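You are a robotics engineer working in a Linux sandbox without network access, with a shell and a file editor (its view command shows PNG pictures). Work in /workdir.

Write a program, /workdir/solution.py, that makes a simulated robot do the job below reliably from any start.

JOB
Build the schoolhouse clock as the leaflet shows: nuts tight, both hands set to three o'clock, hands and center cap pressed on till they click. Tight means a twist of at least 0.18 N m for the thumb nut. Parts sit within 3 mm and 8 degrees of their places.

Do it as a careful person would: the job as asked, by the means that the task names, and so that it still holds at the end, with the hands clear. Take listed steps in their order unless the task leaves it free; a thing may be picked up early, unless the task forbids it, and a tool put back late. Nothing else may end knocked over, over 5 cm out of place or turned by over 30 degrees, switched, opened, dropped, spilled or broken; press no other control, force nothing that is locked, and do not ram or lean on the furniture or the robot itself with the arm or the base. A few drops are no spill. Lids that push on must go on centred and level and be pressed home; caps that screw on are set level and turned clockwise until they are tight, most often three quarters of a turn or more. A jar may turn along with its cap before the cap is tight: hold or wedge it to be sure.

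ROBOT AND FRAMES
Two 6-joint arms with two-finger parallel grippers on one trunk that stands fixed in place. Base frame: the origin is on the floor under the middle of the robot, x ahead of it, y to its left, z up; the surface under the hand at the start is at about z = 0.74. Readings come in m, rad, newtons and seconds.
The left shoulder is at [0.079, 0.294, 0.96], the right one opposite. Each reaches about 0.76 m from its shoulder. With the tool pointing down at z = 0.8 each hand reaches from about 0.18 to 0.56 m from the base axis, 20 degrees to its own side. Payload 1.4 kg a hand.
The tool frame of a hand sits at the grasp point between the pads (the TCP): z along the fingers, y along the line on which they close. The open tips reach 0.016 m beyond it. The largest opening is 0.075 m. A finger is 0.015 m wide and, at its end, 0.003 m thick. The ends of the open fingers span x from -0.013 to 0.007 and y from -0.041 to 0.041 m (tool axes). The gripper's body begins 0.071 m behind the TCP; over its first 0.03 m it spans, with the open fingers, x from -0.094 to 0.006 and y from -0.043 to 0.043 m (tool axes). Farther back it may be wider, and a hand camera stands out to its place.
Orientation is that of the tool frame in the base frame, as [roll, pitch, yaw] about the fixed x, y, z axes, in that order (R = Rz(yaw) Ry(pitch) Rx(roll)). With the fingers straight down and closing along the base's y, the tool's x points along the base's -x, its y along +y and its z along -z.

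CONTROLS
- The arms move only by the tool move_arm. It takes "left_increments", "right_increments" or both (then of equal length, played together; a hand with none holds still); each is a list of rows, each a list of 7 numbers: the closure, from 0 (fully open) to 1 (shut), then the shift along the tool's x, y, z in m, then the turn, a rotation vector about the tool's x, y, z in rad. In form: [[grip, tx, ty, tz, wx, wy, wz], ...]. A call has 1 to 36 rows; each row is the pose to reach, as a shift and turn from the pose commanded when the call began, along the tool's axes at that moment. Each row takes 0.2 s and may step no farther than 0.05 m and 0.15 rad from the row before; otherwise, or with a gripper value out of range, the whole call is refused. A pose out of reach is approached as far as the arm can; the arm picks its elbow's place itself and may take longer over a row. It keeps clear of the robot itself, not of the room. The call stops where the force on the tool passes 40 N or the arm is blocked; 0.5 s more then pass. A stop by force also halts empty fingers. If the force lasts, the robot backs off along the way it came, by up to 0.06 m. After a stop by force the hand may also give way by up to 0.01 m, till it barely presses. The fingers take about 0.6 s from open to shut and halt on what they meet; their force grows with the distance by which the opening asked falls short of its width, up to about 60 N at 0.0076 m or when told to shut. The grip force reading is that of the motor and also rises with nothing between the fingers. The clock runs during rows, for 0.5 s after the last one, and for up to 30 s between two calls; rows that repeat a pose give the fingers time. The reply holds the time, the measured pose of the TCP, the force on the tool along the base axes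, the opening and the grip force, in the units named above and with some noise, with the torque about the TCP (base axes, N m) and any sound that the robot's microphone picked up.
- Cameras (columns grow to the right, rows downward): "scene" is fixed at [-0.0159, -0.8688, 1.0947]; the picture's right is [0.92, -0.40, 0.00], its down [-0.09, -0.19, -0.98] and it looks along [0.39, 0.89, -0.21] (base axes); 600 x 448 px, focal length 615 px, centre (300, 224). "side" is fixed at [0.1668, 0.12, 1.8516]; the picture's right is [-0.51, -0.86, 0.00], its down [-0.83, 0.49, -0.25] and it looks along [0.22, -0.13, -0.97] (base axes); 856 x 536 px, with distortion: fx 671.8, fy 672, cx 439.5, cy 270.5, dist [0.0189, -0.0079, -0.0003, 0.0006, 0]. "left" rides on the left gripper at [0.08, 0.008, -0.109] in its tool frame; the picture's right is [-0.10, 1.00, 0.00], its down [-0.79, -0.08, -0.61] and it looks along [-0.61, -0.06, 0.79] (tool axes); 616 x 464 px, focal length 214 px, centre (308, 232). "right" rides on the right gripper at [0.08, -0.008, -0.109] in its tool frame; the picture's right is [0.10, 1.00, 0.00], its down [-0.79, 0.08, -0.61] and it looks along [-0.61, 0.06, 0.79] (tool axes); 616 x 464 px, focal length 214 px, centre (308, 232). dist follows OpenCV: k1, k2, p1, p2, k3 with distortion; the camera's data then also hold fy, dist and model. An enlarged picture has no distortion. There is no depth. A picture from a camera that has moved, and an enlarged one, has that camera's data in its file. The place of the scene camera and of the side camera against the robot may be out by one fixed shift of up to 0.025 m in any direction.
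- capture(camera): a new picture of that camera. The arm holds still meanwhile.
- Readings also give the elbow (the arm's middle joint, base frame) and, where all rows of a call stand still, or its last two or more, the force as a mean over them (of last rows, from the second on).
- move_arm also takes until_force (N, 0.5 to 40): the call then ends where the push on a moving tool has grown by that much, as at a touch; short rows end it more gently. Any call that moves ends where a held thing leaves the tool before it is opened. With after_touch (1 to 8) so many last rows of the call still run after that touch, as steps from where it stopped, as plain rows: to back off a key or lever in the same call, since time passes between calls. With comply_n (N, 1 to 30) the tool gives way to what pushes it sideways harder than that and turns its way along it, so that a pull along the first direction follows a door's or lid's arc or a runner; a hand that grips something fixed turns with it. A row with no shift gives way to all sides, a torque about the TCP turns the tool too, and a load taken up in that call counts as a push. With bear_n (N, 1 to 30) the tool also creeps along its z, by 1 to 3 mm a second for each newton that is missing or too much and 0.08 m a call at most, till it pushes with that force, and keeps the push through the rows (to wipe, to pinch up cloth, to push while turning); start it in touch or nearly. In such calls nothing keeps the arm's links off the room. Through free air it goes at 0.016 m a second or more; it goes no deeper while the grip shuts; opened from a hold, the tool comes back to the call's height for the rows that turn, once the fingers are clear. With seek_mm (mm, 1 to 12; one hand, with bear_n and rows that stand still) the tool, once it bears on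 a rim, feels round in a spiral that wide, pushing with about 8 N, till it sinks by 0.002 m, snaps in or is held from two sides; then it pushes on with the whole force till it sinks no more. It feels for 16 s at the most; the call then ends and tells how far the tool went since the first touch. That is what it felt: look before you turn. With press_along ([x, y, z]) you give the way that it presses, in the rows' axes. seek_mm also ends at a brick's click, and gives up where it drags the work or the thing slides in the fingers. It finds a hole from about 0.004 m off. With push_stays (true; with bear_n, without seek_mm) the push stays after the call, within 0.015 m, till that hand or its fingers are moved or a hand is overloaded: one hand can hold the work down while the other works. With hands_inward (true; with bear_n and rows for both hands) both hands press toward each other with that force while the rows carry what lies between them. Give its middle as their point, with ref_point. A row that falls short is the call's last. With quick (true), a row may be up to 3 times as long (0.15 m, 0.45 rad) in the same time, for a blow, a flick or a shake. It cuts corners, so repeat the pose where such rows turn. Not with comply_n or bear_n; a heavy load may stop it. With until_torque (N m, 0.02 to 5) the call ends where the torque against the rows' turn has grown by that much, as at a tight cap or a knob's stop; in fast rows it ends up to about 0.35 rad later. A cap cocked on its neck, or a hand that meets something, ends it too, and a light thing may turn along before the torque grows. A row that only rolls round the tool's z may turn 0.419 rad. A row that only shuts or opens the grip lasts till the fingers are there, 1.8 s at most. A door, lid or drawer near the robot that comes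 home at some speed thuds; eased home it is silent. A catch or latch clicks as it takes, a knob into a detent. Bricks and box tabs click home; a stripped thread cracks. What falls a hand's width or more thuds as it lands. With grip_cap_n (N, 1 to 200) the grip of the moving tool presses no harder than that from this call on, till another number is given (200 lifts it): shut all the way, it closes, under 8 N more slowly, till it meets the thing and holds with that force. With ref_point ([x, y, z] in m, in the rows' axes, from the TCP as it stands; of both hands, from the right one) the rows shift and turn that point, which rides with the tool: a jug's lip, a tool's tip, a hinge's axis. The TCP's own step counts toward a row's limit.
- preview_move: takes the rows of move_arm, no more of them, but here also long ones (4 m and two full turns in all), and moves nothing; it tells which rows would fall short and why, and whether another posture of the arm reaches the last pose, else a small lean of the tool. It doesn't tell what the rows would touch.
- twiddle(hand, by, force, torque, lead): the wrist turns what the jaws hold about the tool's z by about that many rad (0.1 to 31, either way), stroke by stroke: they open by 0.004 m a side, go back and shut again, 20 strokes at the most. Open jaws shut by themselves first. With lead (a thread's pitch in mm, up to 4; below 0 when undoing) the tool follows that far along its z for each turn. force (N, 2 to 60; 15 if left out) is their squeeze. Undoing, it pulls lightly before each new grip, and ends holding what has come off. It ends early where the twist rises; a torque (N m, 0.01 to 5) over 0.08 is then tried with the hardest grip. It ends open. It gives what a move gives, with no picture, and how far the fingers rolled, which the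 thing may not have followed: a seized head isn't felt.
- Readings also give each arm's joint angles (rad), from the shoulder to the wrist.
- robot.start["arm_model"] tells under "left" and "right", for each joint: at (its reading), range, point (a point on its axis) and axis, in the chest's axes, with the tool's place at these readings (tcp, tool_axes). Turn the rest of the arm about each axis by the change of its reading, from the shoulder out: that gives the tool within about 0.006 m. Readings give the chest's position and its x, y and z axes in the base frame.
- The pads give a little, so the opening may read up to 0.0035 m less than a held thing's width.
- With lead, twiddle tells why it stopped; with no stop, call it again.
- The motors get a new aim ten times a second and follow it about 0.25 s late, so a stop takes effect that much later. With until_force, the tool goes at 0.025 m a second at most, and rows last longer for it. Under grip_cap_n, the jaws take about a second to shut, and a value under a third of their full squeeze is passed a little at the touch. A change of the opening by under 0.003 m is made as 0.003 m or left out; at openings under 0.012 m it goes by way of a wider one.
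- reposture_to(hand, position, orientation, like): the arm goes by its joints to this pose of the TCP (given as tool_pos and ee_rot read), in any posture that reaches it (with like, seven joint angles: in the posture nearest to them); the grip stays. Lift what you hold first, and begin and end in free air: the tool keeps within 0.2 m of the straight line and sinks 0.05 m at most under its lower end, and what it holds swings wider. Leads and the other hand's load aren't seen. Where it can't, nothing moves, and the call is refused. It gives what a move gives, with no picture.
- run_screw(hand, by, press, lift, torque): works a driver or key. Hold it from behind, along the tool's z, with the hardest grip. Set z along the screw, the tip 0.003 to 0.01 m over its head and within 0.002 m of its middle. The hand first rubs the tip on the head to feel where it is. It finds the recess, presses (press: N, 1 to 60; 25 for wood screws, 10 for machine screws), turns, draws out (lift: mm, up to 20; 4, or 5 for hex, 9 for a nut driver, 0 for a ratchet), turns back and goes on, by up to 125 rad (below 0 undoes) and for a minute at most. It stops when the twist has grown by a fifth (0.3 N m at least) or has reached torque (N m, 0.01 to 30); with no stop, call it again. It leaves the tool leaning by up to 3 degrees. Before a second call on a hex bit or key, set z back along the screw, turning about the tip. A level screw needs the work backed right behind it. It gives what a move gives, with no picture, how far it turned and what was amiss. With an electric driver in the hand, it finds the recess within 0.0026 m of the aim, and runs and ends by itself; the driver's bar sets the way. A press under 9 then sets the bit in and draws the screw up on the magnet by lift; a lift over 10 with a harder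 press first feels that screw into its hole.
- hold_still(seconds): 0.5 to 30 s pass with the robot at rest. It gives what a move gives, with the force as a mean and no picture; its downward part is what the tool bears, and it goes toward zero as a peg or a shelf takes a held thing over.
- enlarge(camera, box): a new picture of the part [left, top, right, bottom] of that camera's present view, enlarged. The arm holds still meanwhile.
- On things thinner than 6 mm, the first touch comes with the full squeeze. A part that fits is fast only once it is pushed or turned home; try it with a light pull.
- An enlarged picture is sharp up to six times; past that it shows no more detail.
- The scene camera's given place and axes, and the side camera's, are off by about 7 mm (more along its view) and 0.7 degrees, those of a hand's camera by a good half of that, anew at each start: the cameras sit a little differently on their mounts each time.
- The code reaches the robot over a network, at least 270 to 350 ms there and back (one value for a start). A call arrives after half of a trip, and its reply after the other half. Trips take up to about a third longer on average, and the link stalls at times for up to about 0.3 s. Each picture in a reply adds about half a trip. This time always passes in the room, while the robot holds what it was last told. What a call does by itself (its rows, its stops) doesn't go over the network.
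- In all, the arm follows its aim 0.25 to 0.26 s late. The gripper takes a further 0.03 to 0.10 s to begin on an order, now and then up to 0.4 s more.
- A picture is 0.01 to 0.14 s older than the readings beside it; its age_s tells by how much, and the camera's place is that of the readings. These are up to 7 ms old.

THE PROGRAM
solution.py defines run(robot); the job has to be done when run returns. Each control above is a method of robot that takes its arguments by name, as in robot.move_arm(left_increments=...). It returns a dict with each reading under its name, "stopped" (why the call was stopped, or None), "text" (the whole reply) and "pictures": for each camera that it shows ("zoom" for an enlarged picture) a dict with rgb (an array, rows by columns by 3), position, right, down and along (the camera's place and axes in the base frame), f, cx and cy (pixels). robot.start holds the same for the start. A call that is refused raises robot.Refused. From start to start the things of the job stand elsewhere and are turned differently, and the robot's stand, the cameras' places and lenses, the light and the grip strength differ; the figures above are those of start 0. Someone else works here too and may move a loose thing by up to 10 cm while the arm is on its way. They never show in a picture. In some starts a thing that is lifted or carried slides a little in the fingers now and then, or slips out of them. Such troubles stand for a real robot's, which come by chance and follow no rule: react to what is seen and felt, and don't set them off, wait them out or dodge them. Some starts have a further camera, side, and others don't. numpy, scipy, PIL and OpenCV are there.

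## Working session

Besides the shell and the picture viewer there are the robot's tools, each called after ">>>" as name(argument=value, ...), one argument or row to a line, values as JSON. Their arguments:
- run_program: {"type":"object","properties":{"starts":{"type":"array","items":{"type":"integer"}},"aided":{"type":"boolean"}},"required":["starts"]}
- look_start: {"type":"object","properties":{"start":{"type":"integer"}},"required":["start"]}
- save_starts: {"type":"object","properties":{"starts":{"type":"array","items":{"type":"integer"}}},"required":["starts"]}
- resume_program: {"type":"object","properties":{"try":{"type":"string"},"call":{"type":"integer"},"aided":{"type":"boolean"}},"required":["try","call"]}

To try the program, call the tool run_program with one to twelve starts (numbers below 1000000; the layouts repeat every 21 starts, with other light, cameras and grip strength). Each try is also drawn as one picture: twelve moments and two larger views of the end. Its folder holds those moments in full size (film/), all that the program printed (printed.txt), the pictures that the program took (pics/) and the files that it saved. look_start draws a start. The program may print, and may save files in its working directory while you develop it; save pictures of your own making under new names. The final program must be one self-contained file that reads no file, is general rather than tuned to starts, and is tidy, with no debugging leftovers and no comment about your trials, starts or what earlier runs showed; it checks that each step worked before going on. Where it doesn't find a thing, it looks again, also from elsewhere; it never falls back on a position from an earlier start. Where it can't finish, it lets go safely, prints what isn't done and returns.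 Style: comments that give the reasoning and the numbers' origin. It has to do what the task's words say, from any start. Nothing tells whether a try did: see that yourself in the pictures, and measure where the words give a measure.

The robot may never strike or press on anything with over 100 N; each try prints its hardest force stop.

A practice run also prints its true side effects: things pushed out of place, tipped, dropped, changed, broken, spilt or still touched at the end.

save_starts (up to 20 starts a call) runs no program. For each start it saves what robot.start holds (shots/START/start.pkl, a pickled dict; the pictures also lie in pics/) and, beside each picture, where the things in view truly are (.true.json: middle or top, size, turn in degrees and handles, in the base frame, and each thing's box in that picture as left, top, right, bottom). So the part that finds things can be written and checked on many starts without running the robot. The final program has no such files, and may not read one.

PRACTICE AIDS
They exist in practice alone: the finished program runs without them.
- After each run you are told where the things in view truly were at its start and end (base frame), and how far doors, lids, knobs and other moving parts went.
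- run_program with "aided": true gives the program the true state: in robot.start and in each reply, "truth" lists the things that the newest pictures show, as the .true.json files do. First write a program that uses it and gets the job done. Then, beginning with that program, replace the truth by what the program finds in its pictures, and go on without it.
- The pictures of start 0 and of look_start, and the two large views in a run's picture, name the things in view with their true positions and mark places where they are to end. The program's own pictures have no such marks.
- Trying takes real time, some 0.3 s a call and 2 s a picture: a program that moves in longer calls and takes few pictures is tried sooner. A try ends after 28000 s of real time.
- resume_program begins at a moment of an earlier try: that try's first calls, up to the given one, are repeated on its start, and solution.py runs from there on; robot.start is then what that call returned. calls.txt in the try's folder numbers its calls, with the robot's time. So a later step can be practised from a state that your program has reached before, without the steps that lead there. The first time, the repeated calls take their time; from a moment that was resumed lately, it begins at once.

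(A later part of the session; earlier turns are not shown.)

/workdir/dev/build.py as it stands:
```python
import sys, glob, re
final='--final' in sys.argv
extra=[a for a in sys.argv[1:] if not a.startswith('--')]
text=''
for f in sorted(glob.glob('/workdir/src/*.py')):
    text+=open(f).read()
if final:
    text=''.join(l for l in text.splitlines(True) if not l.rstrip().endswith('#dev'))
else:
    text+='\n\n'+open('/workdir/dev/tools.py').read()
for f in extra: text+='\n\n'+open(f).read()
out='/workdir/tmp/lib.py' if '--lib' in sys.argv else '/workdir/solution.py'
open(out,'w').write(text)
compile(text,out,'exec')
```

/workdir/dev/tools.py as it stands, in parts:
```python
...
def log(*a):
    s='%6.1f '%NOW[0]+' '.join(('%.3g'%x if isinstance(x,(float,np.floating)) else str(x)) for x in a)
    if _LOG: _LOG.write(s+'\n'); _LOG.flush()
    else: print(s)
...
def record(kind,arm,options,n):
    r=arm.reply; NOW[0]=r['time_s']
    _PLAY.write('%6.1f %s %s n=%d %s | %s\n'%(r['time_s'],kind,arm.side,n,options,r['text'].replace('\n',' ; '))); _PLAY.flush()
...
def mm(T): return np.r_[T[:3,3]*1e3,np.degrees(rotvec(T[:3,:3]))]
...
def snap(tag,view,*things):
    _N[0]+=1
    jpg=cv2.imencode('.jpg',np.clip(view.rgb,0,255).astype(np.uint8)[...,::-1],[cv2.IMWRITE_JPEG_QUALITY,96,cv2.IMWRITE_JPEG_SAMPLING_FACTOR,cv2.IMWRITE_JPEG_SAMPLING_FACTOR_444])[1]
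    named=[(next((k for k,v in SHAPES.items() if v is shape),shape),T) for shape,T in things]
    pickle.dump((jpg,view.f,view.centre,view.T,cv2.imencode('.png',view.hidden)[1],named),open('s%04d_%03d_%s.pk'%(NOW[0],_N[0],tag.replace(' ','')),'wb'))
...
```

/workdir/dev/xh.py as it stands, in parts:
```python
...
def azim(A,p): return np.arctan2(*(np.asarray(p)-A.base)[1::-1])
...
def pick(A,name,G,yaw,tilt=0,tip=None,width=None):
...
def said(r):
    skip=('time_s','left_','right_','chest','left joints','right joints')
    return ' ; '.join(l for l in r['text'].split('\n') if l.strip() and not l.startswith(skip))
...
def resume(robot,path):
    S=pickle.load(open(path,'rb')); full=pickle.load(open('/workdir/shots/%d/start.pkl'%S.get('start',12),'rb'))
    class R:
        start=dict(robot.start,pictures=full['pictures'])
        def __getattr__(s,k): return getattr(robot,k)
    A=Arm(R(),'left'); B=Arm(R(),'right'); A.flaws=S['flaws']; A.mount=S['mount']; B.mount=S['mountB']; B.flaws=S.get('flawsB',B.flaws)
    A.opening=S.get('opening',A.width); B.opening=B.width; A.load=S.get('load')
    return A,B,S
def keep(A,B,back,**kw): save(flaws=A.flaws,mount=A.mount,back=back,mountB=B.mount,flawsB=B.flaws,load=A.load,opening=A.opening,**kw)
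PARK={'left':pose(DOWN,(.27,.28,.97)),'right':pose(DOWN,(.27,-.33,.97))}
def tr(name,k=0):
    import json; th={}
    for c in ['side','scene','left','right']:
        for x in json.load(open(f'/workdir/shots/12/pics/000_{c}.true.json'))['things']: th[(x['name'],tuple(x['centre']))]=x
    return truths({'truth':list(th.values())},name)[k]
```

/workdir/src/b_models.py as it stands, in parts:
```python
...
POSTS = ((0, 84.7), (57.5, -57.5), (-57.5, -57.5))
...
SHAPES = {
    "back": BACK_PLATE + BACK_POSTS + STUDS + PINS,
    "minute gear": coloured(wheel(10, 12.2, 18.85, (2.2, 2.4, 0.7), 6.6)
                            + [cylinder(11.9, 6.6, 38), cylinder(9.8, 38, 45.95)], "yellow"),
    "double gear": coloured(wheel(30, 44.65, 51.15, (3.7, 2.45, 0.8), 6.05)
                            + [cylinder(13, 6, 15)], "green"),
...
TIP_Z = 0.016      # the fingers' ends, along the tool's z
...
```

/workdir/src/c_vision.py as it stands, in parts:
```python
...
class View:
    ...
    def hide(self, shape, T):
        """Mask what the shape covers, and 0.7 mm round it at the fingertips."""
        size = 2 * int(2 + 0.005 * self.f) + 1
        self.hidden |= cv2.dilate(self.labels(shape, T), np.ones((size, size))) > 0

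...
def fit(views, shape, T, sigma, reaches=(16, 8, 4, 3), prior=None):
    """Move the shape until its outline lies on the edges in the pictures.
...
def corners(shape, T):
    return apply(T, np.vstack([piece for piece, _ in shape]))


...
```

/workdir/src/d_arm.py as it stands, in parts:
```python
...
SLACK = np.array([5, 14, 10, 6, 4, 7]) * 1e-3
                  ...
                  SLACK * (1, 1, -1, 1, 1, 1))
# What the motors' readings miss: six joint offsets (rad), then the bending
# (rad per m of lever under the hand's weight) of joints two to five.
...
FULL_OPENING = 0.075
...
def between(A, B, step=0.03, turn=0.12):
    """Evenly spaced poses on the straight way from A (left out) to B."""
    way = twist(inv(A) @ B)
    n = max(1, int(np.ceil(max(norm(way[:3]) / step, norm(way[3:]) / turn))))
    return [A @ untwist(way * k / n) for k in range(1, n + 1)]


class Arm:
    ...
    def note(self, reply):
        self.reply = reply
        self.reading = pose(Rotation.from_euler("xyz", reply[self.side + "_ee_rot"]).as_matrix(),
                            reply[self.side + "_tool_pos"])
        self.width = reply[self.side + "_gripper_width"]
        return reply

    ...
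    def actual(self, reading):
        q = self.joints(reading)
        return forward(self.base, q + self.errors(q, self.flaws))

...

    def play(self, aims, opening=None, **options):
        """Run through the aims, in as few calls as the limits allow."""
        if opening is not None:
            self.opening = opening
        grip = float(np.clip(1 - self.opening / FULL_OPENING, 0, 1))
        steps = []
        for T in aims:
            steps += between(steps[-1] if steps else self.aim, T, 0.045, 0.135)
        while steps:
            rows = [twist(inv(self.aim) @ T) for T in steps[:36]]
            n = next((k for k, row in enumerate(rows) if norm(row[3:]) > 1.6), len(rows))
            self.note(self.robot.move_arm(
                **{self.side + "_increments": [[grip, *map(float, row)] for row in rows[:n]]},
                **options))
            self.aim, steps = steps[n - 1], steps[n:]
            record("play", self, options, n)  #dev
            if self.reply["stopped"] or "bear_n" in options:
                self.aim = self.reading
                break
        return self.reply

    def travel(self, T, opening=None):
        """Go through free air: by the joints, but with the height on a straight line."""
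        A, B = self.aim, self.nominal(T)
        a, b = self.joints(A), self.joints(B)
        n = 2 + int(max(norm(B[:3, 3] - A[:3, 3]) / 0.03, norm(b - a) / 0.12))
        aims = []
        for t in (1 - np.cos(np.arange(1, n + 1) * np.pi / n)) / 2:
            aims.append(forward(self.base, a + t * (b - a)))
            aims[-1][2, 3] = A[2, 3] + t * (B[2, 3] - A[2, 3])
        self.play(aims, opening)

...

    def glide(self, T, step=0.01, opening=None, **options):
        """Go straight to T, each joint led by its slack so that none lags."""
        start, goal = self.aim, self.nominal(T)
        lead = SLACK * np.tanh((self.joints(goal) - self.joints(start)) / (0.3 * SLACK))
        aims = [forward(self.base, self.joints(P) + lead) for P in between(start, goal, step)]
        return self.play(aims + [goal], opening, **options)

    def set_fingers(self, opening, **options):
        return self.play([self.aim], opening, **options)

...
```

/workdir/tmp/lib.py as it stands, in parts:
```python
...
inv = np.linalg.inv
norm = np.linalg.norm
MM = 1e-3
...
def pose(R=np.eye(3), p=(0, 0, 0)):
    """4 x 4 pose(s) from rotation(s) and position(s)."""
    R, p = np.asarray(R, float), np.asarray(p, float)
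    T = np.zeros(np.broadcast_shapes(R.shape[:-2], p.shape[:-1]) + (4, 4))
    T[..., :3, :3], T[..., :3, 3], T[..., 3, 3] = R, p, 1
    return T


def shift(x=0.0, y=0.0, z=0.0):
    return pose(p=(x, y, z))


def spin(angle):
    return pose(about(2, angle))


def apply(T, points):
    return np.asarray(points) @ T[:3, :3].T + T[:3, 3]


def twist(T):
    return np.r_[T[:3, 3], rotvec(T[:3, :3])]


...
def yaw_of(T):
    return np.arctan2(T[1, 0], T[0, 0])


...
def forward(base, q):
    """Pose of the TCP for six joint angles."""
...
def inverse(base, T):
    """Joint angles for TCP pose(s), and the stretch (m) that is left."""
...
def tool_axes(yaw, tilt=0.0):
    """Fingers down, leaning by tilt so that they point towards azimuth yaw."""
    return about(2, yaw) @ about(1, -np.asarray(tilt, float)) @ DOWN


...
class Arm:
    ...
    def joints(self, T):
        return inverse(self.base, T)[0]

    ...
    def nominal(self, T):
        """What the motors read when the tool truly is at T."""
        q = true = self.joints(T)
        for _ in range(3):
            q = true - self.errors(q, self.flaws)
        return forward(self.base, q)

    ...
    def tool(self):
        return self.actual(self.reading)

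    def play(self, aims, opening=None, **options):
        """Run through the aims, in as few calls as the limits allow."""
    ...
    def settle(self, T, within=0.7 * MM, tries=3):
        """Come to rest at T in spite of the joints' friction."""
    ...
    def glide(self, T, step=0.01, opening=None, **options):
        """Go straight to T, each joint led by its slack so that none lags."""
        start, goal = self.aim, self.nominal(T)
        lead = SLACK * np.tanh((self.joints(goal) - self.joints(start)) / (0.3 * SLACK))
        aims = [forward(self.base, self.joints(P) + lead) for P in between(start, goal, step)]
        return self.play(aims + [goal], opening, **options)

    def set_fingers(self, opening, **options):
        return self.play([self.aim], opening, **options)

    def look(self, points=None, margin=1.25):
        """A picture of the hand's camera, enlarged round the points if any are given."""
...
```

View /workdir/tmp/m.png

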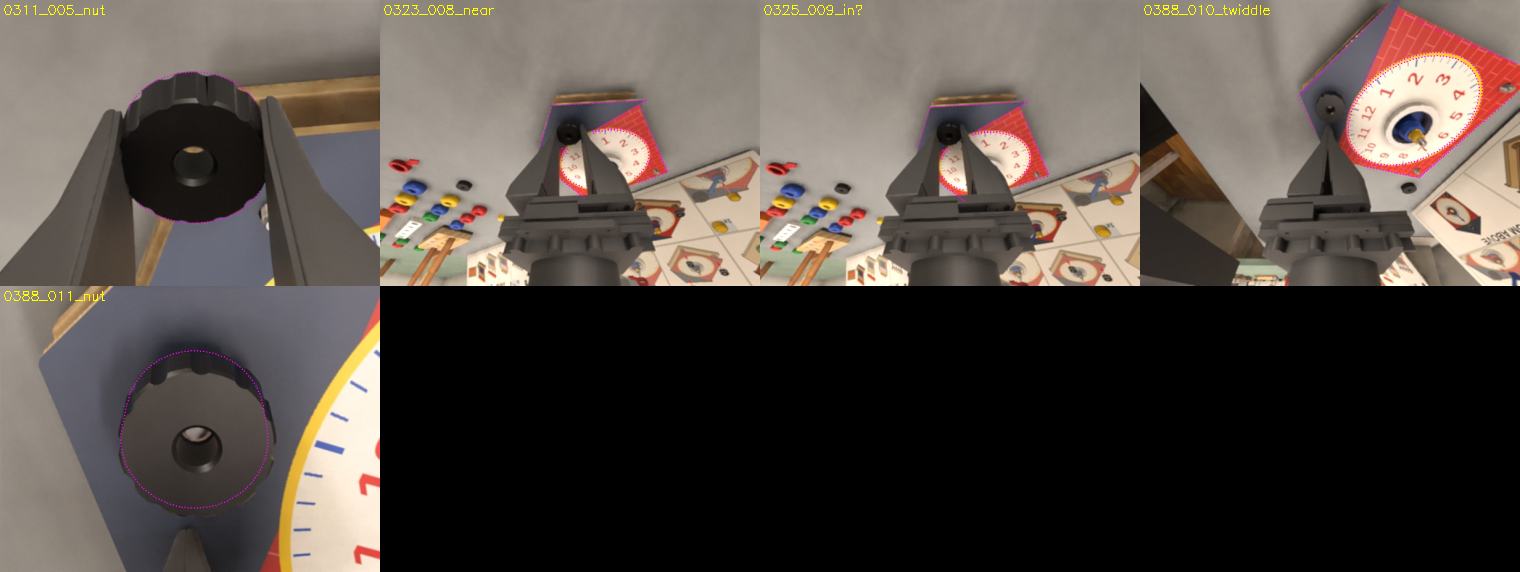

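```bash
cd /workdir && cat > dev/x7.py <<'E'
def run(robot):
    A,B,S=resume(robot,'/workdir/runs/013_start12/state.pkl'); st={'back':S['back']}; A.opening=0; H=S['load'][1]
    xy=POSTS[0]
    def goal(z,roll):
        p=apply(st['back'],np.r_[xy,z]*MM); return pose(tool_axes(azim(A,p)+roll),p+(0,0,H[2,3]))
    def show(tag,z=32):
        v=A.look(); v.hide(SHAPES['nut'],st['back']@shift(*np.r_[xy,z]*MM)); D,s=fit([v],SHAPES['dial'],st['back']@shift(z=.0245),[.006]*2+[.003,.02,.02,.1],(20,12,8,4,3,2)); b=D@shift(z=-.0245); P=inv(b)@A.tool@shift(z=H[2,3])
        snap(tag,v,(SHAPES['dial'],D)); st['back']=b
        N=b@shift(*np.r_[xy,z]*MM); v=A.look(corners(SHAPES['nut'],N),1.7); N,sn=fit([v],SHAPES['nut'],N,[.0003,.0003,.004,.001,.001,.001],(40,20,10,5,3)); snap('nut',v,(SHAPES['nut'],N)); N=inv(b)@N
        log('>>',tag,s,'tcp',P[:3,3]*1e3-[*xy,0],'nut z',N[2,3]*1e3,sn,'back',b[:2,3]*1e3,np.degrees(yaw_of(b)),'roll',A.joints(A.reading)[5],A.width,A.reply['left_ft_force'],A.reply['left_wrist_torque'],said(A.reply)); return N[2,3]*1e3
    z=show('start',34); roll=0
    for k in range(9):
        n=int((roll+1.85)/.13); T=A.aim
        A.play([T@spin(.13*i) for i in range(1,n+1)],0,bear_n=4,until_torque=.25,grip_cap_n=40); z=show('turned',z)
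        if A.reply['stopped']: break
        A.set_fingers(.04); roll=1.85
        A.play([A.nominal(goal(z+1,r)) for r in np.arange(-1.8,roll,.13)]); show('back',z)
        A.glide(goal(z,roll)); A.set_fingers(0); show('shut',z)
    keep(A,B,st['back'])
E
python3 dev/build.py dev/xh.py dev/x7.py
```

```text
(no output)
```

>>> resume_program(
  try="013_start12",
  call=195,
  aided=true,
)

```text
start 12: the program ran to its end; ended at 526 s after 119 calls; force stops 0; side effects: clock dial is still touched; clock nut is still touched; picture: runs/014_start12/film.png
truly, at the start (base frame, m): clock back middle [0.46, 0.066, 0.77], turned 85.0 degrees; minute gear middle [0.31, 0.107, 0.763], turned 84.0 degrees; double gear middle [0.26, 0.011, 0.747], turned 131.0 degrees; hour gear middle [0.527, -0.179, 0.755], turned -43.0 degrees; clock dial middle [0.403, 0.308, 0.746], turned 20.0 degrees; thumb nut middle [0.342, -0.076, 0.745], turned 39.0 degrees; thumb nut middle [0.564, -0.07, 0.745], turned 64.0 degrees; thumb nut middle [0.377, -0.19, 0.745], turned 69.0 degrees; short hour hand middle [0.284, -0.204, 0.744], turned 65.0 degrees; long minute hand middle [0.244, 0.332, 0.744], turned 4.0 degrees; center cap middle [0.507, -0.267, 0.745], turned 36.0 degrees; blue bead middle [0.315, -0.266, 0.748], turned -90.0 degrees; yellow bead middle [0.381, -0.266, 0.748], turned -90.0 degrees; red bead middle [0.447, -0.266, 0.748], turned -90.0 degrees; yellow bead middle [0.315, -0.332, 0.748], turned -90.0 degrees; blue bead middle [0.381, -0.332, 0.748], turned -90.0 degrees
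truly, at the end (base frame, m): clock back middle [0.452, 0.072, 0.77], turned 78.0 degrees; minute gear middle [0.472, 0.068, 0.771], turned -15.0 degrees; hour gear middle [0.472, 0.068, 0.77], turned 177.0 degrees; clock dial middle [0.454, 0.073, 0.77], turned 78.0 degrees; thumb nut middle [0.39, 0.086, 0.777], turned 180.0 degrees; thumb nut middle [0.564, -0.07, 0.745], turned 64.0 degrees; thumb nut middle [0.377, -0.19, 0.745], turned 69.0 degrees; short hour hand middle [0.284, -0.204, 0.744], turned 65.0 degrees; long minute hand middle [0.244, 0.332, 0.744], turned 4.0 degrees; center cap middle [0.507, -0.267, 0.745], turned 36.0 degrees; yellow bead middle [0.315, -0.332, 0.748], turned -90.0 degrees; blue bead middle [0.315, -0.266, 0.748], turned -90.0 degrees; red bead middle [0.315, -0.398, 0.748], turned -90.0 degrees; blue bead middle [0.381, -0.332, 0.748], turned -90.0 degrees; yellow bead middle [0.381, -0.266, 0.748], turned -90.0 degrees; green bead middle [0.381, -0.398, 0.748], turned -90.0 degrees
```

```bash
cd /workdir/runs/014_start12 && sed 's/  */ /g' log.txt; tail -1 calls.txt
```

```text
 0.0 >> start 0.584 tcp [ 1.49 -0.8 34.05] nut z 34.1 0.638 back [469.7 65.93] 86.2 roll 0.018 0.0244 [-1.4, 0.0, 0.3] [0.02, 0.02, 0.02] taken
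 330.0 >> turned 0.738 tcp [ 1.61 -1.78 33.24] nut z 32.5 0.168 back [470.89 66.79] 86 roll -1.42 0.0244 [0.8, -2.0, 7.0] [0.02, 0.34, 0.08] 
 340.7 >> back 0.65 tcp [ 1.45 -2.12 30.62] nut z 35.8 0.521 back [472.35 65.33] 86.8 roll 1.72 0.0403 [2.2, 0.6, 5.3] [0.09, 0.08, -0.08] 
 344.3 >> shut 0.623 tcp [ 3.14 0.11 29.51] nut z 34.9 0.474 back [473.58 63.48] 87.1 roll 1.73 0.0249 [-1.9, 1.7, 5.5] [0.02, -0.12, -0.04] 
 349.1 >> turned 0.459 tcp [ 0.98 -3.06 28.32] nut z 33.3 0.526 back [471.02 62.74] 86.9 roll 0.276 0.0249 [-2.4, 1.9, 5.5] [0.06, 0.07, 0.13] 
 362.9 >> back 0.645 tcp [ 0.87 0.35 29.29] nut z 35.6 0.46 back [473.64 64.18] 87.8 roll 1.71 0.0398 [2.2, 0.1, 4.0] [0.08, 0.1, -0.07] 
 366.6 >> shut 0.614 tcp [ 0.56 0.45 29.46] nut z 34.6 0.468 back [474. 64.39] 87.7 roll 1.73 0.0246 [-1.5, 0.0, 3.7] [0.03, -0.04, -0.1] 
 370.7 >> turned 0.514 tcp [ 1.54 0.28 29.65] nut z 34.3 0.495 back [473.34 64.23] 87.5 roll 0.271 0.0246 [-2.8, 1.3, 5.3] [0.04, 0.1, 0.07] 
 384.8 >> back 0.646 tcp [-7.37 -0.35 30.65] nut z 34.2 0.389 back [476.12 66.97] 87.3 roll 1.72 0.0398 [1.2, -0.8, 3.8] [0.04, 0.08, -0.02] 
 388.7 >> shut 0.646 tcp [-3.78 2.19 29.57] nut z 34.2 0.457 back [477.29 66.64] 88 roll 1.74 0.0246 [0.0, 0.1, 5.2] [0.02, 0.05, -0.03] 
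 394.1 >> turned 0.466 tcp [ 2.3 4.59 28.96] nut z 33.4 0.511 back [476.03 64.83] 87.4 roll 0.278 0.0246 [-1.5, 0.5, 6.7] [0.13, 0.04, 0.07] 
 407.8 >> back 0.632 tcp [ 2.72 -2.31 30.88] nut z 35.2 0.452 back [480.69 65.24] 89.3 roll 1.71 0.0398 [2.7, -0.3, 5.5] [0.05, 0.14, -0.05] 
 411.5 >> shut 0.617 tcp [ 5.13 -0.9 29.51] nut z 34.3 0.598 back [482.65 64.26] 89.9 roll 1.73 0.0241 [-3.5, 2.6, 5.4] [0.06, 0.08, 0.02] 
 417.3 >> turned 0.497 tcp [ 0.46 -4.74 28.47] nut z 32 0.38 back [478.11 60.91] 86.1 roll 0.272 0.0241 [-1.6, -0.4, 5.9] [0.23, -0.11, 0.11] 
 430.8 >> back 0.624 tcp [-9.95 -1.83 30.1 ] nut z 33.2 0.428 back [488.2 63.31] 77.8 roll 1.71 0.04 [2.8, 0.4, 5.2] [0.05, 0.12, -0.08] 
 434.7 >> shut 0.659 tcp [-5.11 0.89 29.4 ] nut z 33.8 0.417 back [493.36 65.71] 78.9 roll 1.73 0.0249 [-0.9, 0.0, 3.7] [0.1, 0.1, -0.02] 
 440.6 >> turned 0.218 tcp [-0.53 6.09 29.1 ] nut z 33.2 0.473 back [492.77 60.39] 75.2 roll 0.269 0.0246 [-2.9, 1.8, 5.6] [0.07, 0.12, 0.03] 
 454.3 >> back 0.658 tcp [-3.85 -1.47 30.05] nut z 31.9 0.378 back [498.38 60.35] 71.2 roll 1.71 0.0398 [2.6, -0.4, 4.9] [0.06, 0.16, -0.09] 
 458.0 >> shut 0.656 tcp [-2.86 -0.15 30.55] nut z 31.5 0.385 back [499.75 60.46] 70.9 roll 1.74 0.0249 [-1.6, 0.5, 4.2] [0.06, 0.1, -0.05] 
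 463.0 >> turned 0.204 tcp [-0.05 1.46 29.93] nut z 33.3 0.5 back [499.87 58.36] 71.3 roll 0.278 0.0249 [-5.0, 1.3, 5.0] [-0.08, 0.0, 0.07] 
 476.5 >> back 0.606 tcp [ 18.09 -25.02 30.34] nut z 33.1 0.355 back [492.49 67. ] 77.6 roll 1.71 0.0398 [3.4, 1.4, 5.5] [0.03, 0.21, -0.11] 
 480.6 >> shut 0.622 tcp [ 15.06 -15.69 29.25] nut z 32.8 0.5 back [489.83 65.57] 79.4 roll 1.73 0 [-1.0, 1.0, 2.8] [0.04, 0.07, -0.03] 
 484.8 >> turned 0.55 tcp [ 6.42 -19.47 30.96] nut z 33.5 0.415 back [490.24 66.33] 79.7 roll 0.268 0 [-3.2, 1.4, 4.7] [0.03, -0.01, 0.05] 
 498.7 >> back 0.143 tcp [16.44 -2.91 30.64] nut z 28.8 0.0424 back [487.61 61.36] 78.9 roll 1.72 0.04 [1.1, 2.2, 5.3] [0.07, 0.08, -0.1] 
 502.8 >> shut 0.45 tcp [ 14.56 -14.57 24.52] nut z 31.5 0.0857 back [465.63 61.31] 79.9 roll 1.74 0.0003 [0.2, 2.0, 6.2] [0.07, 0.08, -0.05] 
 507.1 >> turned 0.557 tcp [ 6.39 -19.36 29.46] nut z 32.8 0.399 back [463.74 63.12] 80.2 roll 0.276 0 [-1.7, 0.0, 3.7] [0.04, 0.01, 0.03] 
 520.9 >> back 0.653 tcp [-17.65 3.4 29.59] nut z 32.7 0.639 back [464.95 70.68] 80 roll 1.72 0.04 [1.2, -2.1, 3.9] [-0.06, 0.0, -0.06] 
 524.7 >> shut 0.663 tcp [-10.97 2.1 29.45] nut z 31.7 0.415 back [465.45 72.58] 78.6 roll 1.74 0.0244 [-0.9, -0.7, 4.1] [-0.02, 0.0, 0.03] 
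314 525.6 s enlarge
```

```bash
cd /workdir
python3 - <<'E'
s=open('src/d_arm.py').read()
a=s.index('    def play(self'); b=s.index('    def travel(')
s=s[:a]+'''    def play(self, aims, opening=None, **options):
        """Run through the aims, in as few calls as the limits on rows allow."""
        if opening is not None:
            self.opening = opening
        grip = float(np.clip(1 - self.opening / FULL_OPENING, 0, 1))
        turn = 0.40 if options.get("quick") else 0.14
        steps = []
        for T in aims:
            steps += between(steps[-1] if steps else self.aim, T, 0.045, turn)
        while steps:
            rows = [np.zeros(6)]
            for T in steps[:36]:
                row = twist(inv(self.aim) @ T)
                if norm(row[3:] - rows[-1][3:]) > np.pi:         # past half a turn
                    row[3:] *= 1 - 2 * np.pi / norm(row[3:])
                if norm(row[3:] - rows[-1][3:]) > 1.06 * turn or norm(row[3:]) > 4.2:
                    break
                rows.append(row)
            n = len(rows) - 1
            self.note(self.robot.move_arm(
                **{self.side + "_increments": [[grip, *map(float, row)] for row in rows[1:]]},
                **options))
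            self.aim, steps = steps[n - 1], steps[n:]
            record("play", self, options, n)  #dev
            if self.reply["stopped"]:
                self.aim = self.reading
                break
        return self.reply

'''+s[b:]
a=s.index('    def glide('); b=s.index('    def set_fingers(')
s=s[:a]+'''    def follow(self, poses, opening=None, **options):
        """Run through true poses, each joint led by its slack so that none lags."""
        goals = [self.nominal(T) for T in poses]
        q = np.array([self.joints(T) for T in [self.aim] + goals])
        share = max(0.1, 1 / len(goals))
        lead = SLACK * np.tanh(np.diff(q, axis=0) / (0.3 * share * SLACK))
        return self.play([forward(self.base, a) for a in q[1:] + lead] + goals[-1:],
                         opening, **options)

    def glide(self, T, step=0.01, opening=None, **options):
        """Go straight to T."""
        return self.follow(between(self.actual(self.aim), T, step), opening, **options)

'''+s[b:]
open('src/d_arm.py','w').write(s)
E
cat > dev/x7.py <<'E'
def run(robot):
    A,B,S=resume(robot,'/workdir/runs/013_start12/state.pkl'); st={'back':S['back']}; A.opening=0; H=S['load'][1]
    xy=POSTS[0]
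    def goal(z,roll):
        p=apply(st['back'],np.r_[xy,z]*MM); return pose(tool_axes(azim(A,p)+roll),p+(0,0,TIP_Z))
    def show(tag,z=32):
        v=A.look(); v.hide(SHAPES['nut'],st['back']@shift(*np.r_[xy,z]*MM)); D,s=fit([v],SHAPES['dial'],st['back']@shift(z=.0245),[.006]*2+[.003,.02,.02,.1],(20,12,8,4,3,2)); b=D@shift(z=-.0245); P=inv(b)@A.tool@shift(z=TIP_Z)
        snap(tag,v,(SHAPES['dial'],D)); st['back']=b
        N=b@shift(*np.r_[xy,z]*MM); v=A.look(corners(SHAPES['nut'],N),1.7); N,sn=fit([v],SHAPES['nut'],N,[.0003,.0003,.004,.001,.001,.001],(40,20,10,5,3)); snap('nut',v,(SHAPES['nut'],N)); N=inv(b)@N
        r=robot.capture(camera='scene') if 0 else None
        log('>>',tag,s,'tip',P[:3,3]*1e3-[*xy,0],'nut z',N[2,3]*1e3,'back',b[:2,3]*1e3,np.degrees(yaw_of(b)),'roll',A.joints(A.reading)[5],A.width,A.reply['left_ft_force'],A.reply['left_wrist_torque'][2],said(A.reply),[(t['yaw'],t['foot_top_z'][0]) for t in A.reply.get('truth',[]) if t['name']=='thumb nut' and t['centre'][2]>.76]); return N[2,3]*1e3
    A.aim=shift(z=-.004)@A.reading
    A.follow([goal(33,r) for r in np.arange(0,-1.85,-.13)],0,grip_cap_n=30); z=show('first',34); z=34
    for k in range(9):
        A.set_fingers(.042); z-=.5
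        A.follow([goal(z+5,r) for r in np.arange(-1.7,1.85,.32)],quick=True); show('back',z)
        A.glide(goal(z+4,1.82)); A.set_fingers(0)
        A.follow([goal(z+3.5,r) for r in np.arange(1.7,-1.85,-.13)],until_torque=.2); show('turned',z)
        if A.reply['stopped']: break
    keep(A,B,st['back'])
E
python3 dev/build.py dev/xh.py dev/x7.py
```

```text
(no output)
```

>>> resume_program(
  try="013_start12",
  call=195,
  aided=true,
)

```text
start 12: the program ran to its end; ended at 478 s after 84 calls; force stops 0; side effects: clock nut is still touched; picture: runs/015_start12/film.png
truly, at the start (base frame, m): clock back middle [0.46, 0.066, 0.77], turned 85.0 degrees; minute gear middle [0.31, 0.107, 0.763], turned 84.0 degrees; double gear middle [0.26, 0.011, 0.747], turned 131.0 degrees; hour gear middle [0.527, -0.179, 0.755], turned -43.0 degrees; clock dial middle [0.403, 0.308, 0.746], turned 20.0 degrees; thumb nut middle [0.342, -0.076, 0.745], turned 39.0 degrees; thumb nut middle [0.564, -0.07, 0.745], turned 64.0 degrees; thumb nut middle [0.377, -0.19, 0.745], turned 69.0 degrees; short hour hand middle [0.284, -0.204, 0.744], turned 65.0 degrees; long minute hand middle [0.244, 0.332, 0.744], turned 4.0 degrees; center cap middle [0.507, -0.267, 0.745], turned 36.0 degrees; blue bead middle [0.315, -0.266, 0.748], turned -90.0 degrees; yellow bead middle [0.381, -0.266, 0.748], turned -90.0 degrees; red bead middle [0.447, -0.266, 0.748], turned -90.0 degrees; yellow bead middle [0.315, -0.332, 0.748], turned -90.0 degrees; blue bead middle [0.381, -0.332, 0.748], turned -90.0 degrees
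truly, at the end (base frame, m): clock back middle [0.462, 0.059, 0.77], turned 70.0 degrees; minute gear middle [0.482, 0.052, 0.771], turned -23.0 degrees; hour gear middle [0.481, 0.052, 0.77], turned 170.0 degrees; clock dial middle [0.463, 0.059, 0.77], turned 70.0 degrees; thumb nut middle [0.403, 0.081, 0.774], turned -34.0 degrees; thumb nut middle [0.564, -0.07, 0.745], turned 64.0 degrees; thumb nut middle [0.377, -0.19, 0.745], turned 69.0 degrees; short hour hand middle [0.284, -0.204, 0.744], turned 65.0 degrees; long minute hand middle [0.244, 0.332, 0.744], turned 4.0 degrees; center cap middle [0.507, -0.267, 0.745], turned 36.0 degrees; yellow bead middle [0.315, -0.332, 0.748], turned -90.0 degrees; blue bead middle [0.315, -0.266, 0.748], turned -90.0 degrees; red bead middle [0.315, -0.398, 0.748], turned -90.0 degrees; blue bead middle [0.381, -0.332, 0.748], turned -90.0 degrees; yellow bead middle [0.381, -0.266, 0.748], turned -90.0 degrees; green bead middle [0.381, -0.398, 0.748], turned -90.0 degrees
```

```bash
cd /workdir/runs/015_start12 && sed 's/  */ /g' log.txt; tail -1 calls.txt
```

```text
 329.9 >> first 0.892 tip [ 1.42 -1.83 36.03] nut z 32.8 back [470.66 61.52] 83.3 roll -1.69 0.0244 [-1.0, 0.5, 2.6] 0.03 [(26.0, 0.774)]
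 335.5 >> back 0.672 tip [-2.97 0.04 40.02] nut z 35.3 back [471.73 62.93] 83.2 roll 1.72 0.0414 [1.9, -0.7, -0.1] 0.03 [(26.0, 0.774)]
 346.0 >> turned 0.843 tip [-0.85 -0.64 35.69] nut z 33.2 back [471.61 62.5 ] 80.2 roll -1.68 0.0244 [0.2, -0.7, 0.9] 0.04 [(178.0, 0.773)]
 351.7 >> back 0.641 tip [-0.04 1.3 35.75] nut z 34.2 back [472.04 61.8 ] 81.2 roll 1.72 0.0423 [0.6, 0.2, -0.4] -0.04 [(178.0, 0.773)]
 362.5 >> turned 0.802 tip [ 1.7 -1.2 36.01] nut z 33.5 back [471.27 59.4 ] 78.5 roll -1.68 0.0244 [1.5, -1.6, 1.4] 0.02 [(-30.0, 0.773)]
 368.1 >> back 0.654 tip [-0.38 0.88 37.87] nut z 33.4 back [471.91 60.26] 79.1 roll 1.72 0.0426 [1.8, -1.7, 0.0] 0.02 [(-28.0, 0.773)]
 378.7 >> turned 0.807 tip [ 1.85 -1.14 36.14] nut z 33.8 back [471.66 59.16] 78 roll -1.68 0.0246 [1.7, -0.7, 1.8] 0.01 [(124.0, 0.772)]
 384.4 >> back 0.624 tip [-0.24 1.12 36.24] nut z 32.7 back [472.49 60.67] 78.6 roll 1.72 0.0417 [0.2, 0.2, -0.9] 0.04 [(124.0, 0.772)]
 395.1 >> turned 0.798 tip [ 0.7 -0.33 35.44] nut z 31.1 back [471.54 59.29] 77.3 roll -1.68 0.0249 [-1.4, 0.6, 2.3] -0.01 [(-84.0, 0.771)]
 400.8 >> back 0.65 tip [-0.05 0.34 37.01] nut z 32.3 back [472.17 60.45] 77.8 roll 1.72 0.0417 [1.2, -0.6, 0.9] 0 [(-84.0, 0.771)]
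 411.7 >> turned 0.815 tip [ 1.49 -1.09 34.42] nut z 30.6 back [471.85 58.15] 75.5 roll -1.68 0.0249 [1.1, -0.4, 0.9] 0.04 [(69.0, 0.771)]
 417.5 >> back 0.627 tip [-0.4 0.24 35.85] nut z 31.7 back [472.25 57.81] 75.9 roll 1.72 0.042 [1.4, -0.5, 0.1] -0.03 [(69.0, 0.771)]
 428.4 >> turned 0.785 tip [ 1.78 -1.45 32.11] nut z 28.5 back [471.11 54.05] 72.8 roll -1.68 0.0249 [0.6, -1.0, 1.9] 0.02 [(-138.0, 0.77)]
 434.3 >> back 0.628 tip [-0.17 1.51 36.24] nut z 31.1 back [472.25 54.53] 73.2 roll 1.72 0.042 [-0.5, 0.1, -0.4] 0 [(-138.0, 0.77)]
 444.7 >> turned 0.769 tip [ 2. -1.84 34.22] nut z 28.7 back [471.58 53.97] 72.3 roll -1.68 0.0249 [0.1, 0.1, 2.2] 0.02 [(16.0, 0.77)]
 450.4 >> back 0.621 tip [-0.63 0.95 36.09] nut z 30.7 back [472.95 54.51] 72.7 roll 1.72 0.042 [1.4, -0.8, -1.3] -0.01 [(16.0, 0.77)]
 460.9 >> turned 0.774 tip [ 1.82 -1.65 34.01] nut z 28.1 back [472.02 53.51] 71.2 roll -1.68 0.0246 [-0.4, 0.1, 1.1] 0.05 [(171.0, 0.769)]
 466.4 >> back 0.608 tip [ 0.13 0.51 34.88] nut z 29.9 back [472.94 53.6 ] 71.6 roll 1.72 0.0417 [0.2, -0.7, -0.1] -0.02 [(171.0, 0.769)]
 477.0 >> turned 0.771 tip [ 0.89 -1.12 33.07] nut z 27.6 back [472.62 54.17] 70.5 roll -1.68 0.0244 [-0.6, -0.1, 1.7] 0.04 [(-34.0, 0.769)]
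279 477.8 s enlarge
```

```bash
cd /workdir && python3 - <<'E'
s=open('dev/x7.py').read()
s=s[:s.index('    A.aim=shift')].replace('013_start12','015_start12')
s=s.replace("        N=b@shift(*np.r_[xy,z]*MM); v=A.look(corners(SHAPES['nut'],N),1.7); N,sn=fit([v],SHAPES['nut'],N,[.0003,.0003,.004,.001,.001,.001],(40,20,10,5,3)); snap('nut',v,(SHAPES['nut'],N)); N=inv(b)@N\n","        N=np.eye(4)\n").replace("'nut z',N[2,3]*1e3,","'lag',(A.joints(A.reading)-A.joints(A.aim))[5]*1e3,")
s+='''    z=29
    A.set_fingers(.042); A.glide(goal(45,-1.7)); A.settle(goal(45,-1.7),tries=1)
    A.follow([goal(z+5,r) for r in np.arange(-1.7,1.85,.32)],quick=True); show('back',z)
    A.glide(goal(z+4,1.82)); A.set_fingers(0,grip_cap_n=200); roll=1.82; y0=yaw_of(st['back']); press=0
    for k in range(22):
        if roll<-1.6: break
        A.follow([goal(z+4-press,roll-r) for r in (.1,.2)]); roll-=.2; y=yaw_of(st['back']); show('press %d'%press,z)
        if y-yaw_of(st['back'])>.06:
            press+=10
            if press>40: break
            A.glide(goal(z+4-press,roll),.004); show('pressed',z)
    keep(A,B,st['back'])
'''
open('dev/x8.py','w').write(s)
E
python3 dev/build.py dev/xh.py dev/x8.py
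```

```text
(no output)
```

>>> resume_program(
  try="015_start12",
  call=279,
  aided=true,
)

```text
start 12: the program ran to its end; ended at 525 s after 43 calls; force stops 0; side effects: clock nut is still touched; picture: runs/016_start12/film.png
truly, at the start (base frame, m): clock back middle [0.46, 0.066, 0.77], turned 85.0 degrees; minute gear middle [0.31, 0.107, 0.763], turned 84.0 degrees; double gear middle [0.26, 0.011, 0.747], turned 131.0 degrees; hour gear middle [0.527, -0.179, 0.755], turned -43.0 degrees; clock dial middle [0.403, 0.308, 0.746], turned 20.0 degrees; thumb nut middle [0.342, -0.076, 0.745], turned 39.0 degrees; thumb nut middle [0.564, -0.07, 0.745], turned 64.0 degrees; thumb nut middle [0.377, -0.19, 0.745], turned 69.0 degrees; short hour hand middle [0.284, -0.204, 0.744], turned 65.0 degrees; long minute hand middle [0.244, 0.332, 0.744], turned 4.0 degrees; center cap middle [0.507, -0.267, 0.745], turned 36.0 degrees; blue bead middle [0.315, -0.266, 0.748], turned -90.0 degrees; yellow bead middle [0.381, -0.266, 0.748], turned -90.0 degrees; red bead middle [0.447, -0.266, 0.748], turned -90.0 degrees; yellow bead middle [0.315, -0.332, 0.748], turned -90.0 degrees; blue bead middle [0.381, -0.332, 0.748], turned -90.0 degrees
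truly, at the end (base frame, m): clock back middle [0.451, 0.053, 0.77], turned 64.0 degrees; minute gear middle [0.47, 0.044, 0.771], turned -29.0 degrees; hour gear middle [0.47, 0.043, 0.77], turned 163.0 degrees; clock dial middle [0.451, 0.052, 0.77], turned 64.0 degrees; thumb nut middle [0.394, 0.081, 0.773], turned 120.0 degrees; thumb nut middle [0.564, -0.07, 0.745], turned 64.0 degrees; thumb nut middle [0.377, -0.19, 0.745], turned 69.0 degrees; short hour hand middle [0.284, -0.204, 0.744], turned 65.0 degrees; long minute hand middle [0.244, 0.332, 0.744], turned 4.0 degrees; center cap middle [0.507, -0.267, 0.745], turned 36.0 degrees; yellow bead middle [0.315, -0.332, 0.748], turned -90.0 degrees; blue bead middle [0.315, -0.266, 0.748], turned -90.0 degrees; red bead middle [0.315, -0.398, 0.748], turned -90.0 degrees; blue bead middle [0.381, -0.332, 0.748], turned -90.0 degrees; yellow bead middle [0.381, -0.266, 0.748], turned -90.0 degrees; green bead middle [0.381, -0.398, 0.748], turned -90.0 degrees
```

```bash
cd /workdir/runs/016_start12 && sed 's/  */ /g' log.txt; tail -1 calls.txt
```

```text
 487.6 >> back 0.619 tip [-0.54 0.54 34.25] lag 0.973 back [473.49 53.48] 70.8 roll 1.72 0.0423 [0.2, -0.7, -1.1] -0.05 [(-34.0, 0.769)]
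 491.9 >> press 0 0.614 tip [-0.83 0.2 34.59] lag 8.18 back [474.26 53.17] 70.6 roll 1.53 0.0241 [0.4, -0.8, 0.1] 0.05 [(-45.0, 0.769)]
 493.9 >> press 0 0.618 tip [-0.92 0.3 34.6 ] lag 4.34 back [475.29 51.25] 69.8 roll 1.33 0.0241 [0.3, 0.2, -0.4] -0.01 [(-57.0, 0.769)]
 495.8 >> press 0 0.633 tip [-0.86 0.38 34.92] lag 2.91 back [476.39 50.27] 69.3 roll 1.14 0.0241 [2.3, -1.1, 1.1] -0.02 [(-68.0, 0.769)]
 497.8 >> press 0 0.665 tip [-0.81 0.78 35. ] lag 7.26 back [476.67 50.01] 69 roll 0.953 0.0241 [0.9, 0.1, -0.4] 0.03 [(-79.0, 0.769)]
 499.6 >> press 0 0.564 tip [-0.57 1.03 35.07] lag 4.41 back [477.95 49.61] 68.4 roll 0.763 0.0241 [0.2, -0.2, -0.3] 0.04 [(-91.0, 0.768)]
 501.6 >> press 0 0.503 tip [ 0.59 1.54 37.05] lag 3.65 back [480.35 48.3 ] 68.4 roll 0.579 0.0241 [0.9, 0.2, 0.8] 0.02 [(-102.0, 0.768)]
 503.5 >> press 0 0.347 tip [ 0.3 1.81 35.54] lag 4.25 back [480.2 47.25] 67.9 roll 0.397 0.0241 [-1.1, 0.4, 0.6] 0.04 [(-114.0, 0.768)]
 505.3 >> press 0 0.235 tip [ 0.56 0.93 33.42] lag 8.31 back [478.29 46.94] 67.5 roll 0.22 0.0241 [-0.4, 1.5, 1.9] 0.06 [(-125.0, 0.768)]
 507.2 >> press 0 0.371 tip [ 1.76 -0.09 32.95] lag 5.25 back [476.89 47.78] 67.4 roll 0.0366 0.0241 [-3.1, 3.1, 0.5] 0 [(-136.0, 0.768)]
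 509.2 >> press 0 0.453 tip [ 2.86 -4. 29.83] lag 2.27 back [473.65 47.66] 67.6 roll -0.147 0.0241 [0.3, 0.6, 0.2] 0.05 [(-148.0, 0.768)]
 511.2 >> press 0 0.563 tip [ 1.63 -0.12 33.64] lag 5.76 back [474.33 47.05] 68.2 roll -0.324 0.0241 [4.7, -3.1, -0.9] 0.09 [(-160.0, 0.768)]
 513.1 >> press 0 0.631 tip [ 1.68 0.13 34.07] lag 3.25 back [474.6 46.48] 68.2 roll -0.509 0.0241 [3.6, -1.7, 0.9] -0.06 [(-172.0, 0.768)]
 515.1 >> press 0 0.606 tip [ 1.87 -0.06 34.05] lag 4.83 back [473.41 42.99] 66.9 roll -0.691 0.0241 [1.3, -2.2, 1.7] 0.09 [(177.0, 0.768)]
 517.0 >> press 0 0.617 tip [ 1.63 -3.88 27.12] lag 7.25 back [469.03 42.57] 66.1 roll -0.874 0.0241 [1.3, -2.4, -0.1] 0.02 [(166.0, 0.768)]
 518.9 >> press 0 0.59 tip [ 1.61 -3.76 26.42] lag 8.94 back [464.51 44.66] 66.2 roll -1.06 0.0241 [0.6, -0.5, -1.0] 0.04 [(154.0, 0.769)]
 520.8 >> press 0 0.586 tip [ 2.02 -1.5 31.21] lag 6.3 back [461.47 44.91] 65.5 roll -1.25 0.0241 [1.3, -1.0, -0.5] 0.04 [(142.0, 0.77)]
 522.8 >> press 0 0.657 tip [ 1.17 -1.67 34.29] lag 6.64 back [460.9 43.56] 63.7 roll -1.45 0.0241 [1.5, -0.2, -0.9] -0.01 [(131.0, 0.769)]
 524.6 >> press 0 0.73 tip [ 1.51 -1.89 34.95] lag 14.2 back [459.89 43.37] 63 roll -1.64 0.0241 [1.6, -1.8, 1.9] -0.01 [(120.0, 0.768)]
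322 525.0 s capture
```

```bash
cd /workdir && sed -i "s/015_start12/016_start12/; s/\[.006\]\*2+\[.003,.02,.02,.1\]/[.006]*2+[.0005,.002,.002,.1]/; s/z=29\$/z=28/; s/st={'back':S\['back'\]}/st={'back':upright(S['back'])}; st['back'][2,3]=TABLE-.0005/; s/(.1,.2)\]); roll-=.2/(.07,.15)]); roll-=.15/; s/>.06:/>.05:/" dev/x8.py && python3 dev/build.py dev/xh.py dev/x8.py
```

```text
(no output)
```

>>> resume_program(
  try="016_start12",
  call=322,
  aided=true,
)

```text
start 12: the program ran to its end; ended at 562 s after 31 calls; force stops 0; side effects: clock nut is still touched; picture: runs/017_start12/film.png
truly, at the start (base frame, m): clock back middle [0.46, 0.066, 0.77], turned 85.0 degrees; minute gear middle [0.31, 0.107, 0.763], turned 84.0 degrees; double gear middle [0.26, 0.011, 0.747], turned 131.0 degrees; hour gear middle [0.527, -0.179, 0.755], turned -43.0 degrees; clock dial middle [0.403, 0.308, 0.746], turned 20.0 degrees; thumb nut middle [0.342, -0.076, 0.745], turned 39.0 degrees; thumb nut middle [0.564, -0.07, 0.745], turned 64.0 degrees; thumb nut middle [0.377, -0.19, 0.745], turned 69.0 degrees; short hour hand middle [0.284, -0.204, 0.744], turned 65.0 degrees; long minute hand middle [0.244, 0.332, 0.744], turned 4.0 degrees; center cap middle [0.507, -0.267, 0.745], turned 36.0 degrees; blue bead middle [0.315, -0.266, 0.748], turned -90.0 degrees; yellow bead middle [0.381, -0.266, 0.748], turned -90.0 degrees; red bead middle [0.447, -0.266, 0.748], turned -90.0 degrees; yellow bead middle [0.315, -0.332, 0.748], turned -90.0 degrees; blue bead middle [0.381, -0.332, 0.748], turned -90.0 degrees
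truly, at the end (base frame, m): clock back middle [0.411, 0.009, 0.771], turned 19.0 degrees; minute gear middle [0.418, -0.011, 0.771], turned -74.0 degrees; hour gear middle [0.418, -0.011, 0.77], turned 118.0 degrees; clock dial middle [0.411, 0.008, 0.77], turned 19.0 degrees; thumb nut middle [0.391, 0.068, 0.773], turned 53.0 degrees; thumb nut middle [0.564, -0.07, 0.745], turned 64.0 degrees; thumb nut middle [0.377, -0.19, 0.745], turned 69.0 degrees; short hour hand middle [0.284, -0.204, 0.744], turned 65.0 degrees; long minute hand middle [0.244, 0.332, 0.744], turned 4.0 degrees; center cap middle [0.507, -0.267, 0.745], turned 36.0 degrees; yellow bead middle [0.315, -0.332, 0.748], turned -90.0 degrees; blue bead middle [0.315, -0.266, 0.748], turned -90.0 degrees; red bead middle [0.315, -0.398, 0.748], turned -90.0 degrees; blue bead middle [0.381, -0.332, 0.748], turned -90.0 degrees; yellow bead middle [0.381, -0.266, 0.748], turned -90.0 degrees; green bead middle [0.381, -0.398, 0.748], turned -90.0 degrees
```

```bash
cd /workdir/runs/017_start12 && sed 's/  */ /g' log.txt; tail -1 calls.txt
```

```text
 535.0 >> back 0.587 tip [ 0.02 -0.23 31.6 ] lag -1.19 back [460.92 44.06] 64.1 roll 1.72 0.042 [-0.2, -0.5, -1.2] -0.05 [(120.0, 0.768)]
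 539.4 >> press 0 0.618 tip [-0.09 -0.21 32.08] lag 8.85 back [457.94 37.64] 59.1 roll 1.58 0.0244 [0.2, -0.6, 0.3] 0.03 [(112.0, 0.768)]
 541.5 >> pressed 0.612 tip [-0.05 -0.2 31.81] lag 5.15 back [457.97 37.87] 59.1 roll 1.58 0.0244 [-2.4, 1.4, 4.2] 0.03 [(112.0, 0.768)]
 543.5 >> press 10 0.615 tip [-0.07 -0.06 31.97] lag 14.5 back [456.45 35.57] 57.9 roll 1.44 0.0244 [-2.1, 1.9, 3.7] 0.12 [(104.0, 0.768)]
 545.6 >> press 10 0.607 tip [ 0.02 0.07 31.49] lag 11.7 back [449.09 22.46] 49 roll 1.29 0.0244 [2.1, -0.5, 3.9] 0.02 [(94.0, 0.768)]
 547.7 >> pressed 0.642 tip [-0.04 -0.08 31.49] lag 8.54 back [448.46 22.05] 48.7 roll 1.29 0.0244 [-1.2, 1.1, 7.7] 0.11 [(94.0, 0.768)]
 549.6 >> press 20 0.631 tip [-0.04 0.03 31.62] lag 21 back [440.56 11.26] 41 roll 1.15 0.0244 [-0.6, 0.3, 8.5] 0.16 [(86.0, 0.768)]
 551.7 >> pressed 0.626 tip [-0.05 -0.01 31.64] lag 18.8 back [440.17 10.62] 40.9 roll 1.15 0.0244 [-2.5, 1.7, 12.9] 0.19 [(86.0, 0.768)]
 553.6 >> press 30 0.571 tip [-0.01 0.04 31.62] lag 28.3 back [437.34 7.79] 38.7 roll 1.02 0.0244 [-0.7, 0.9, 12.8] 0.21 [(78.0, 0.768)]
 555.6 >> press 30 0.113 tip [-6.29 -3.59 31.71] lag 24.4 back [434.93 8.35] 34.8 roll 0.875 0.0244 [-1.2, 1.2, 11.9] 0.17 [(69.0, 0.768)]
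 557.7 >> pressed 0.586 tip [-0.07 -0.04 31.27] lag 18.3 back [426.9 -0.41] 29.9 roll 0.869 0.0244 [-0.1, -0.4, 16.1] 0.16 [(69.0, 0.768)]
 559.6 >> press 40 0.58 tip [-0.06 0. 31.34] lag 37.8 back [421.77 -4.42] 27.5 roll 0.75 0.0244 [-2.1, 2.9, 15.1] 0.32 [(62.0, 0.768)]
 561.5 >> press 40 0.588 tip [-0.03 0.05 31.38] lag 38.6 back [408.12 -12.05] 18.8 roll 0.613 0.0244 [-1.9, 1.0, 16.7] 0.35 [(53.0, 0.768)]
353 561.9 s capture
```

```bash
cd /workdir
python3 - <<'E'
s=open('src/d_arm.py').read()
s=s.replace('''# What the motors' readings miss''','''# N m per rad by which a joint is held off its aim, from pushes on the table.
STIFFNESS = np.array([80, 80, 80, 10, 10, 10])
# What the motors' readings miss''')
a=s.index('    def follow('); b=s.index('    def glide(')
s=s[:a]+'''    def bend(self, q, push):
        """How far beyond q the joints must aim to push down with this force."""
        z = [forward(self.base, q + d)[2, 3] for d in np.eye(7, 6) * 1e-5]
        return -push * (np.array(z[:6]) - z[6]) / 1e-5 / STIFFNESS

    def follow(self, poses, opening=None, push=0.0, **options):
        """Run through true poses, each joint led by its slack so that none lags.

        push (N, one for all poses or one each) is kept up after the last pose.
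        """
        q = np.array([self.joints(self.nominal(T)) for T in poses])
        q = q + [self.bend(a, n) for a, n in zip(q, np.broadcast_to(push, len(q)))]
        steps = np.diff(q, axis=0, prepend=[self.joints(self.aim)])
        lead = SLACK * np.tanh(steps / (0.3 * max(0.1, 1 / len(q)) * SLACK))
        return self.play([forward(self.base, a) for a in np.vstack([q + lead, q[-1:]])],
                         opening, **options)

'''+s[b:]
open('src/d_arm.py','w').write(s)
s=open('dev/x8.py').read()
s=s[:s.index('    z=28')].replace('016_start12','017_start12').replace('(20,12,8,4,3,2)','(40,20,12,8,4,3,2)')
s+='''    z=28; A.aim=A.actual(A.reading)
    A.aim=shift(z=-.04)@A.reading; A.play([shift(z=.002)@A.reading]); A.set_fingers(.042); A.glide(goal(48,.6)); A.settle(goal(48,.6),tries=1); show('up'); A.glide(goal(48,1.)); 
    A.glide(goal(z+4,1.)); A.set_fingers(0,grip_cap_n=200); roll=1.; T=A.tool; show('shut')
    for push in (10,20,28):
        A.follow([T],push=push); show('push %d'%push); log('   moved',mm(inv(T)@A.tool),A.reply['left_wrist_torque'])
    for k in range(1,9):
        A.follow([T@spin(.06*k)],push=28); show('turn')
    A.follow([A.tool]*2,push=[14,0]); show('let go')
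    A.set_fingers(.042); A.glide(shift(z=.07)@A.tool); show('up'); back=st['back']
    A.travel(PARK['left'])
    G=tr('hour hand'); yaw=yaw_of(G)
    H=pick(B,'hour hand',G,yaw)
    D=back@shift(z=.0245); B.travel(back@shift(z=.09)@inv(H)); log(B.joints(B.reading),inverse(B.base,B.reading)[1])
    keep(A,B,back,loadB=B.load)
'''
open('dev/x9.py','w').write(s)
E
python3 dev/build.py dev/xh.py dev/x9.py
```

```text
(no output)
```

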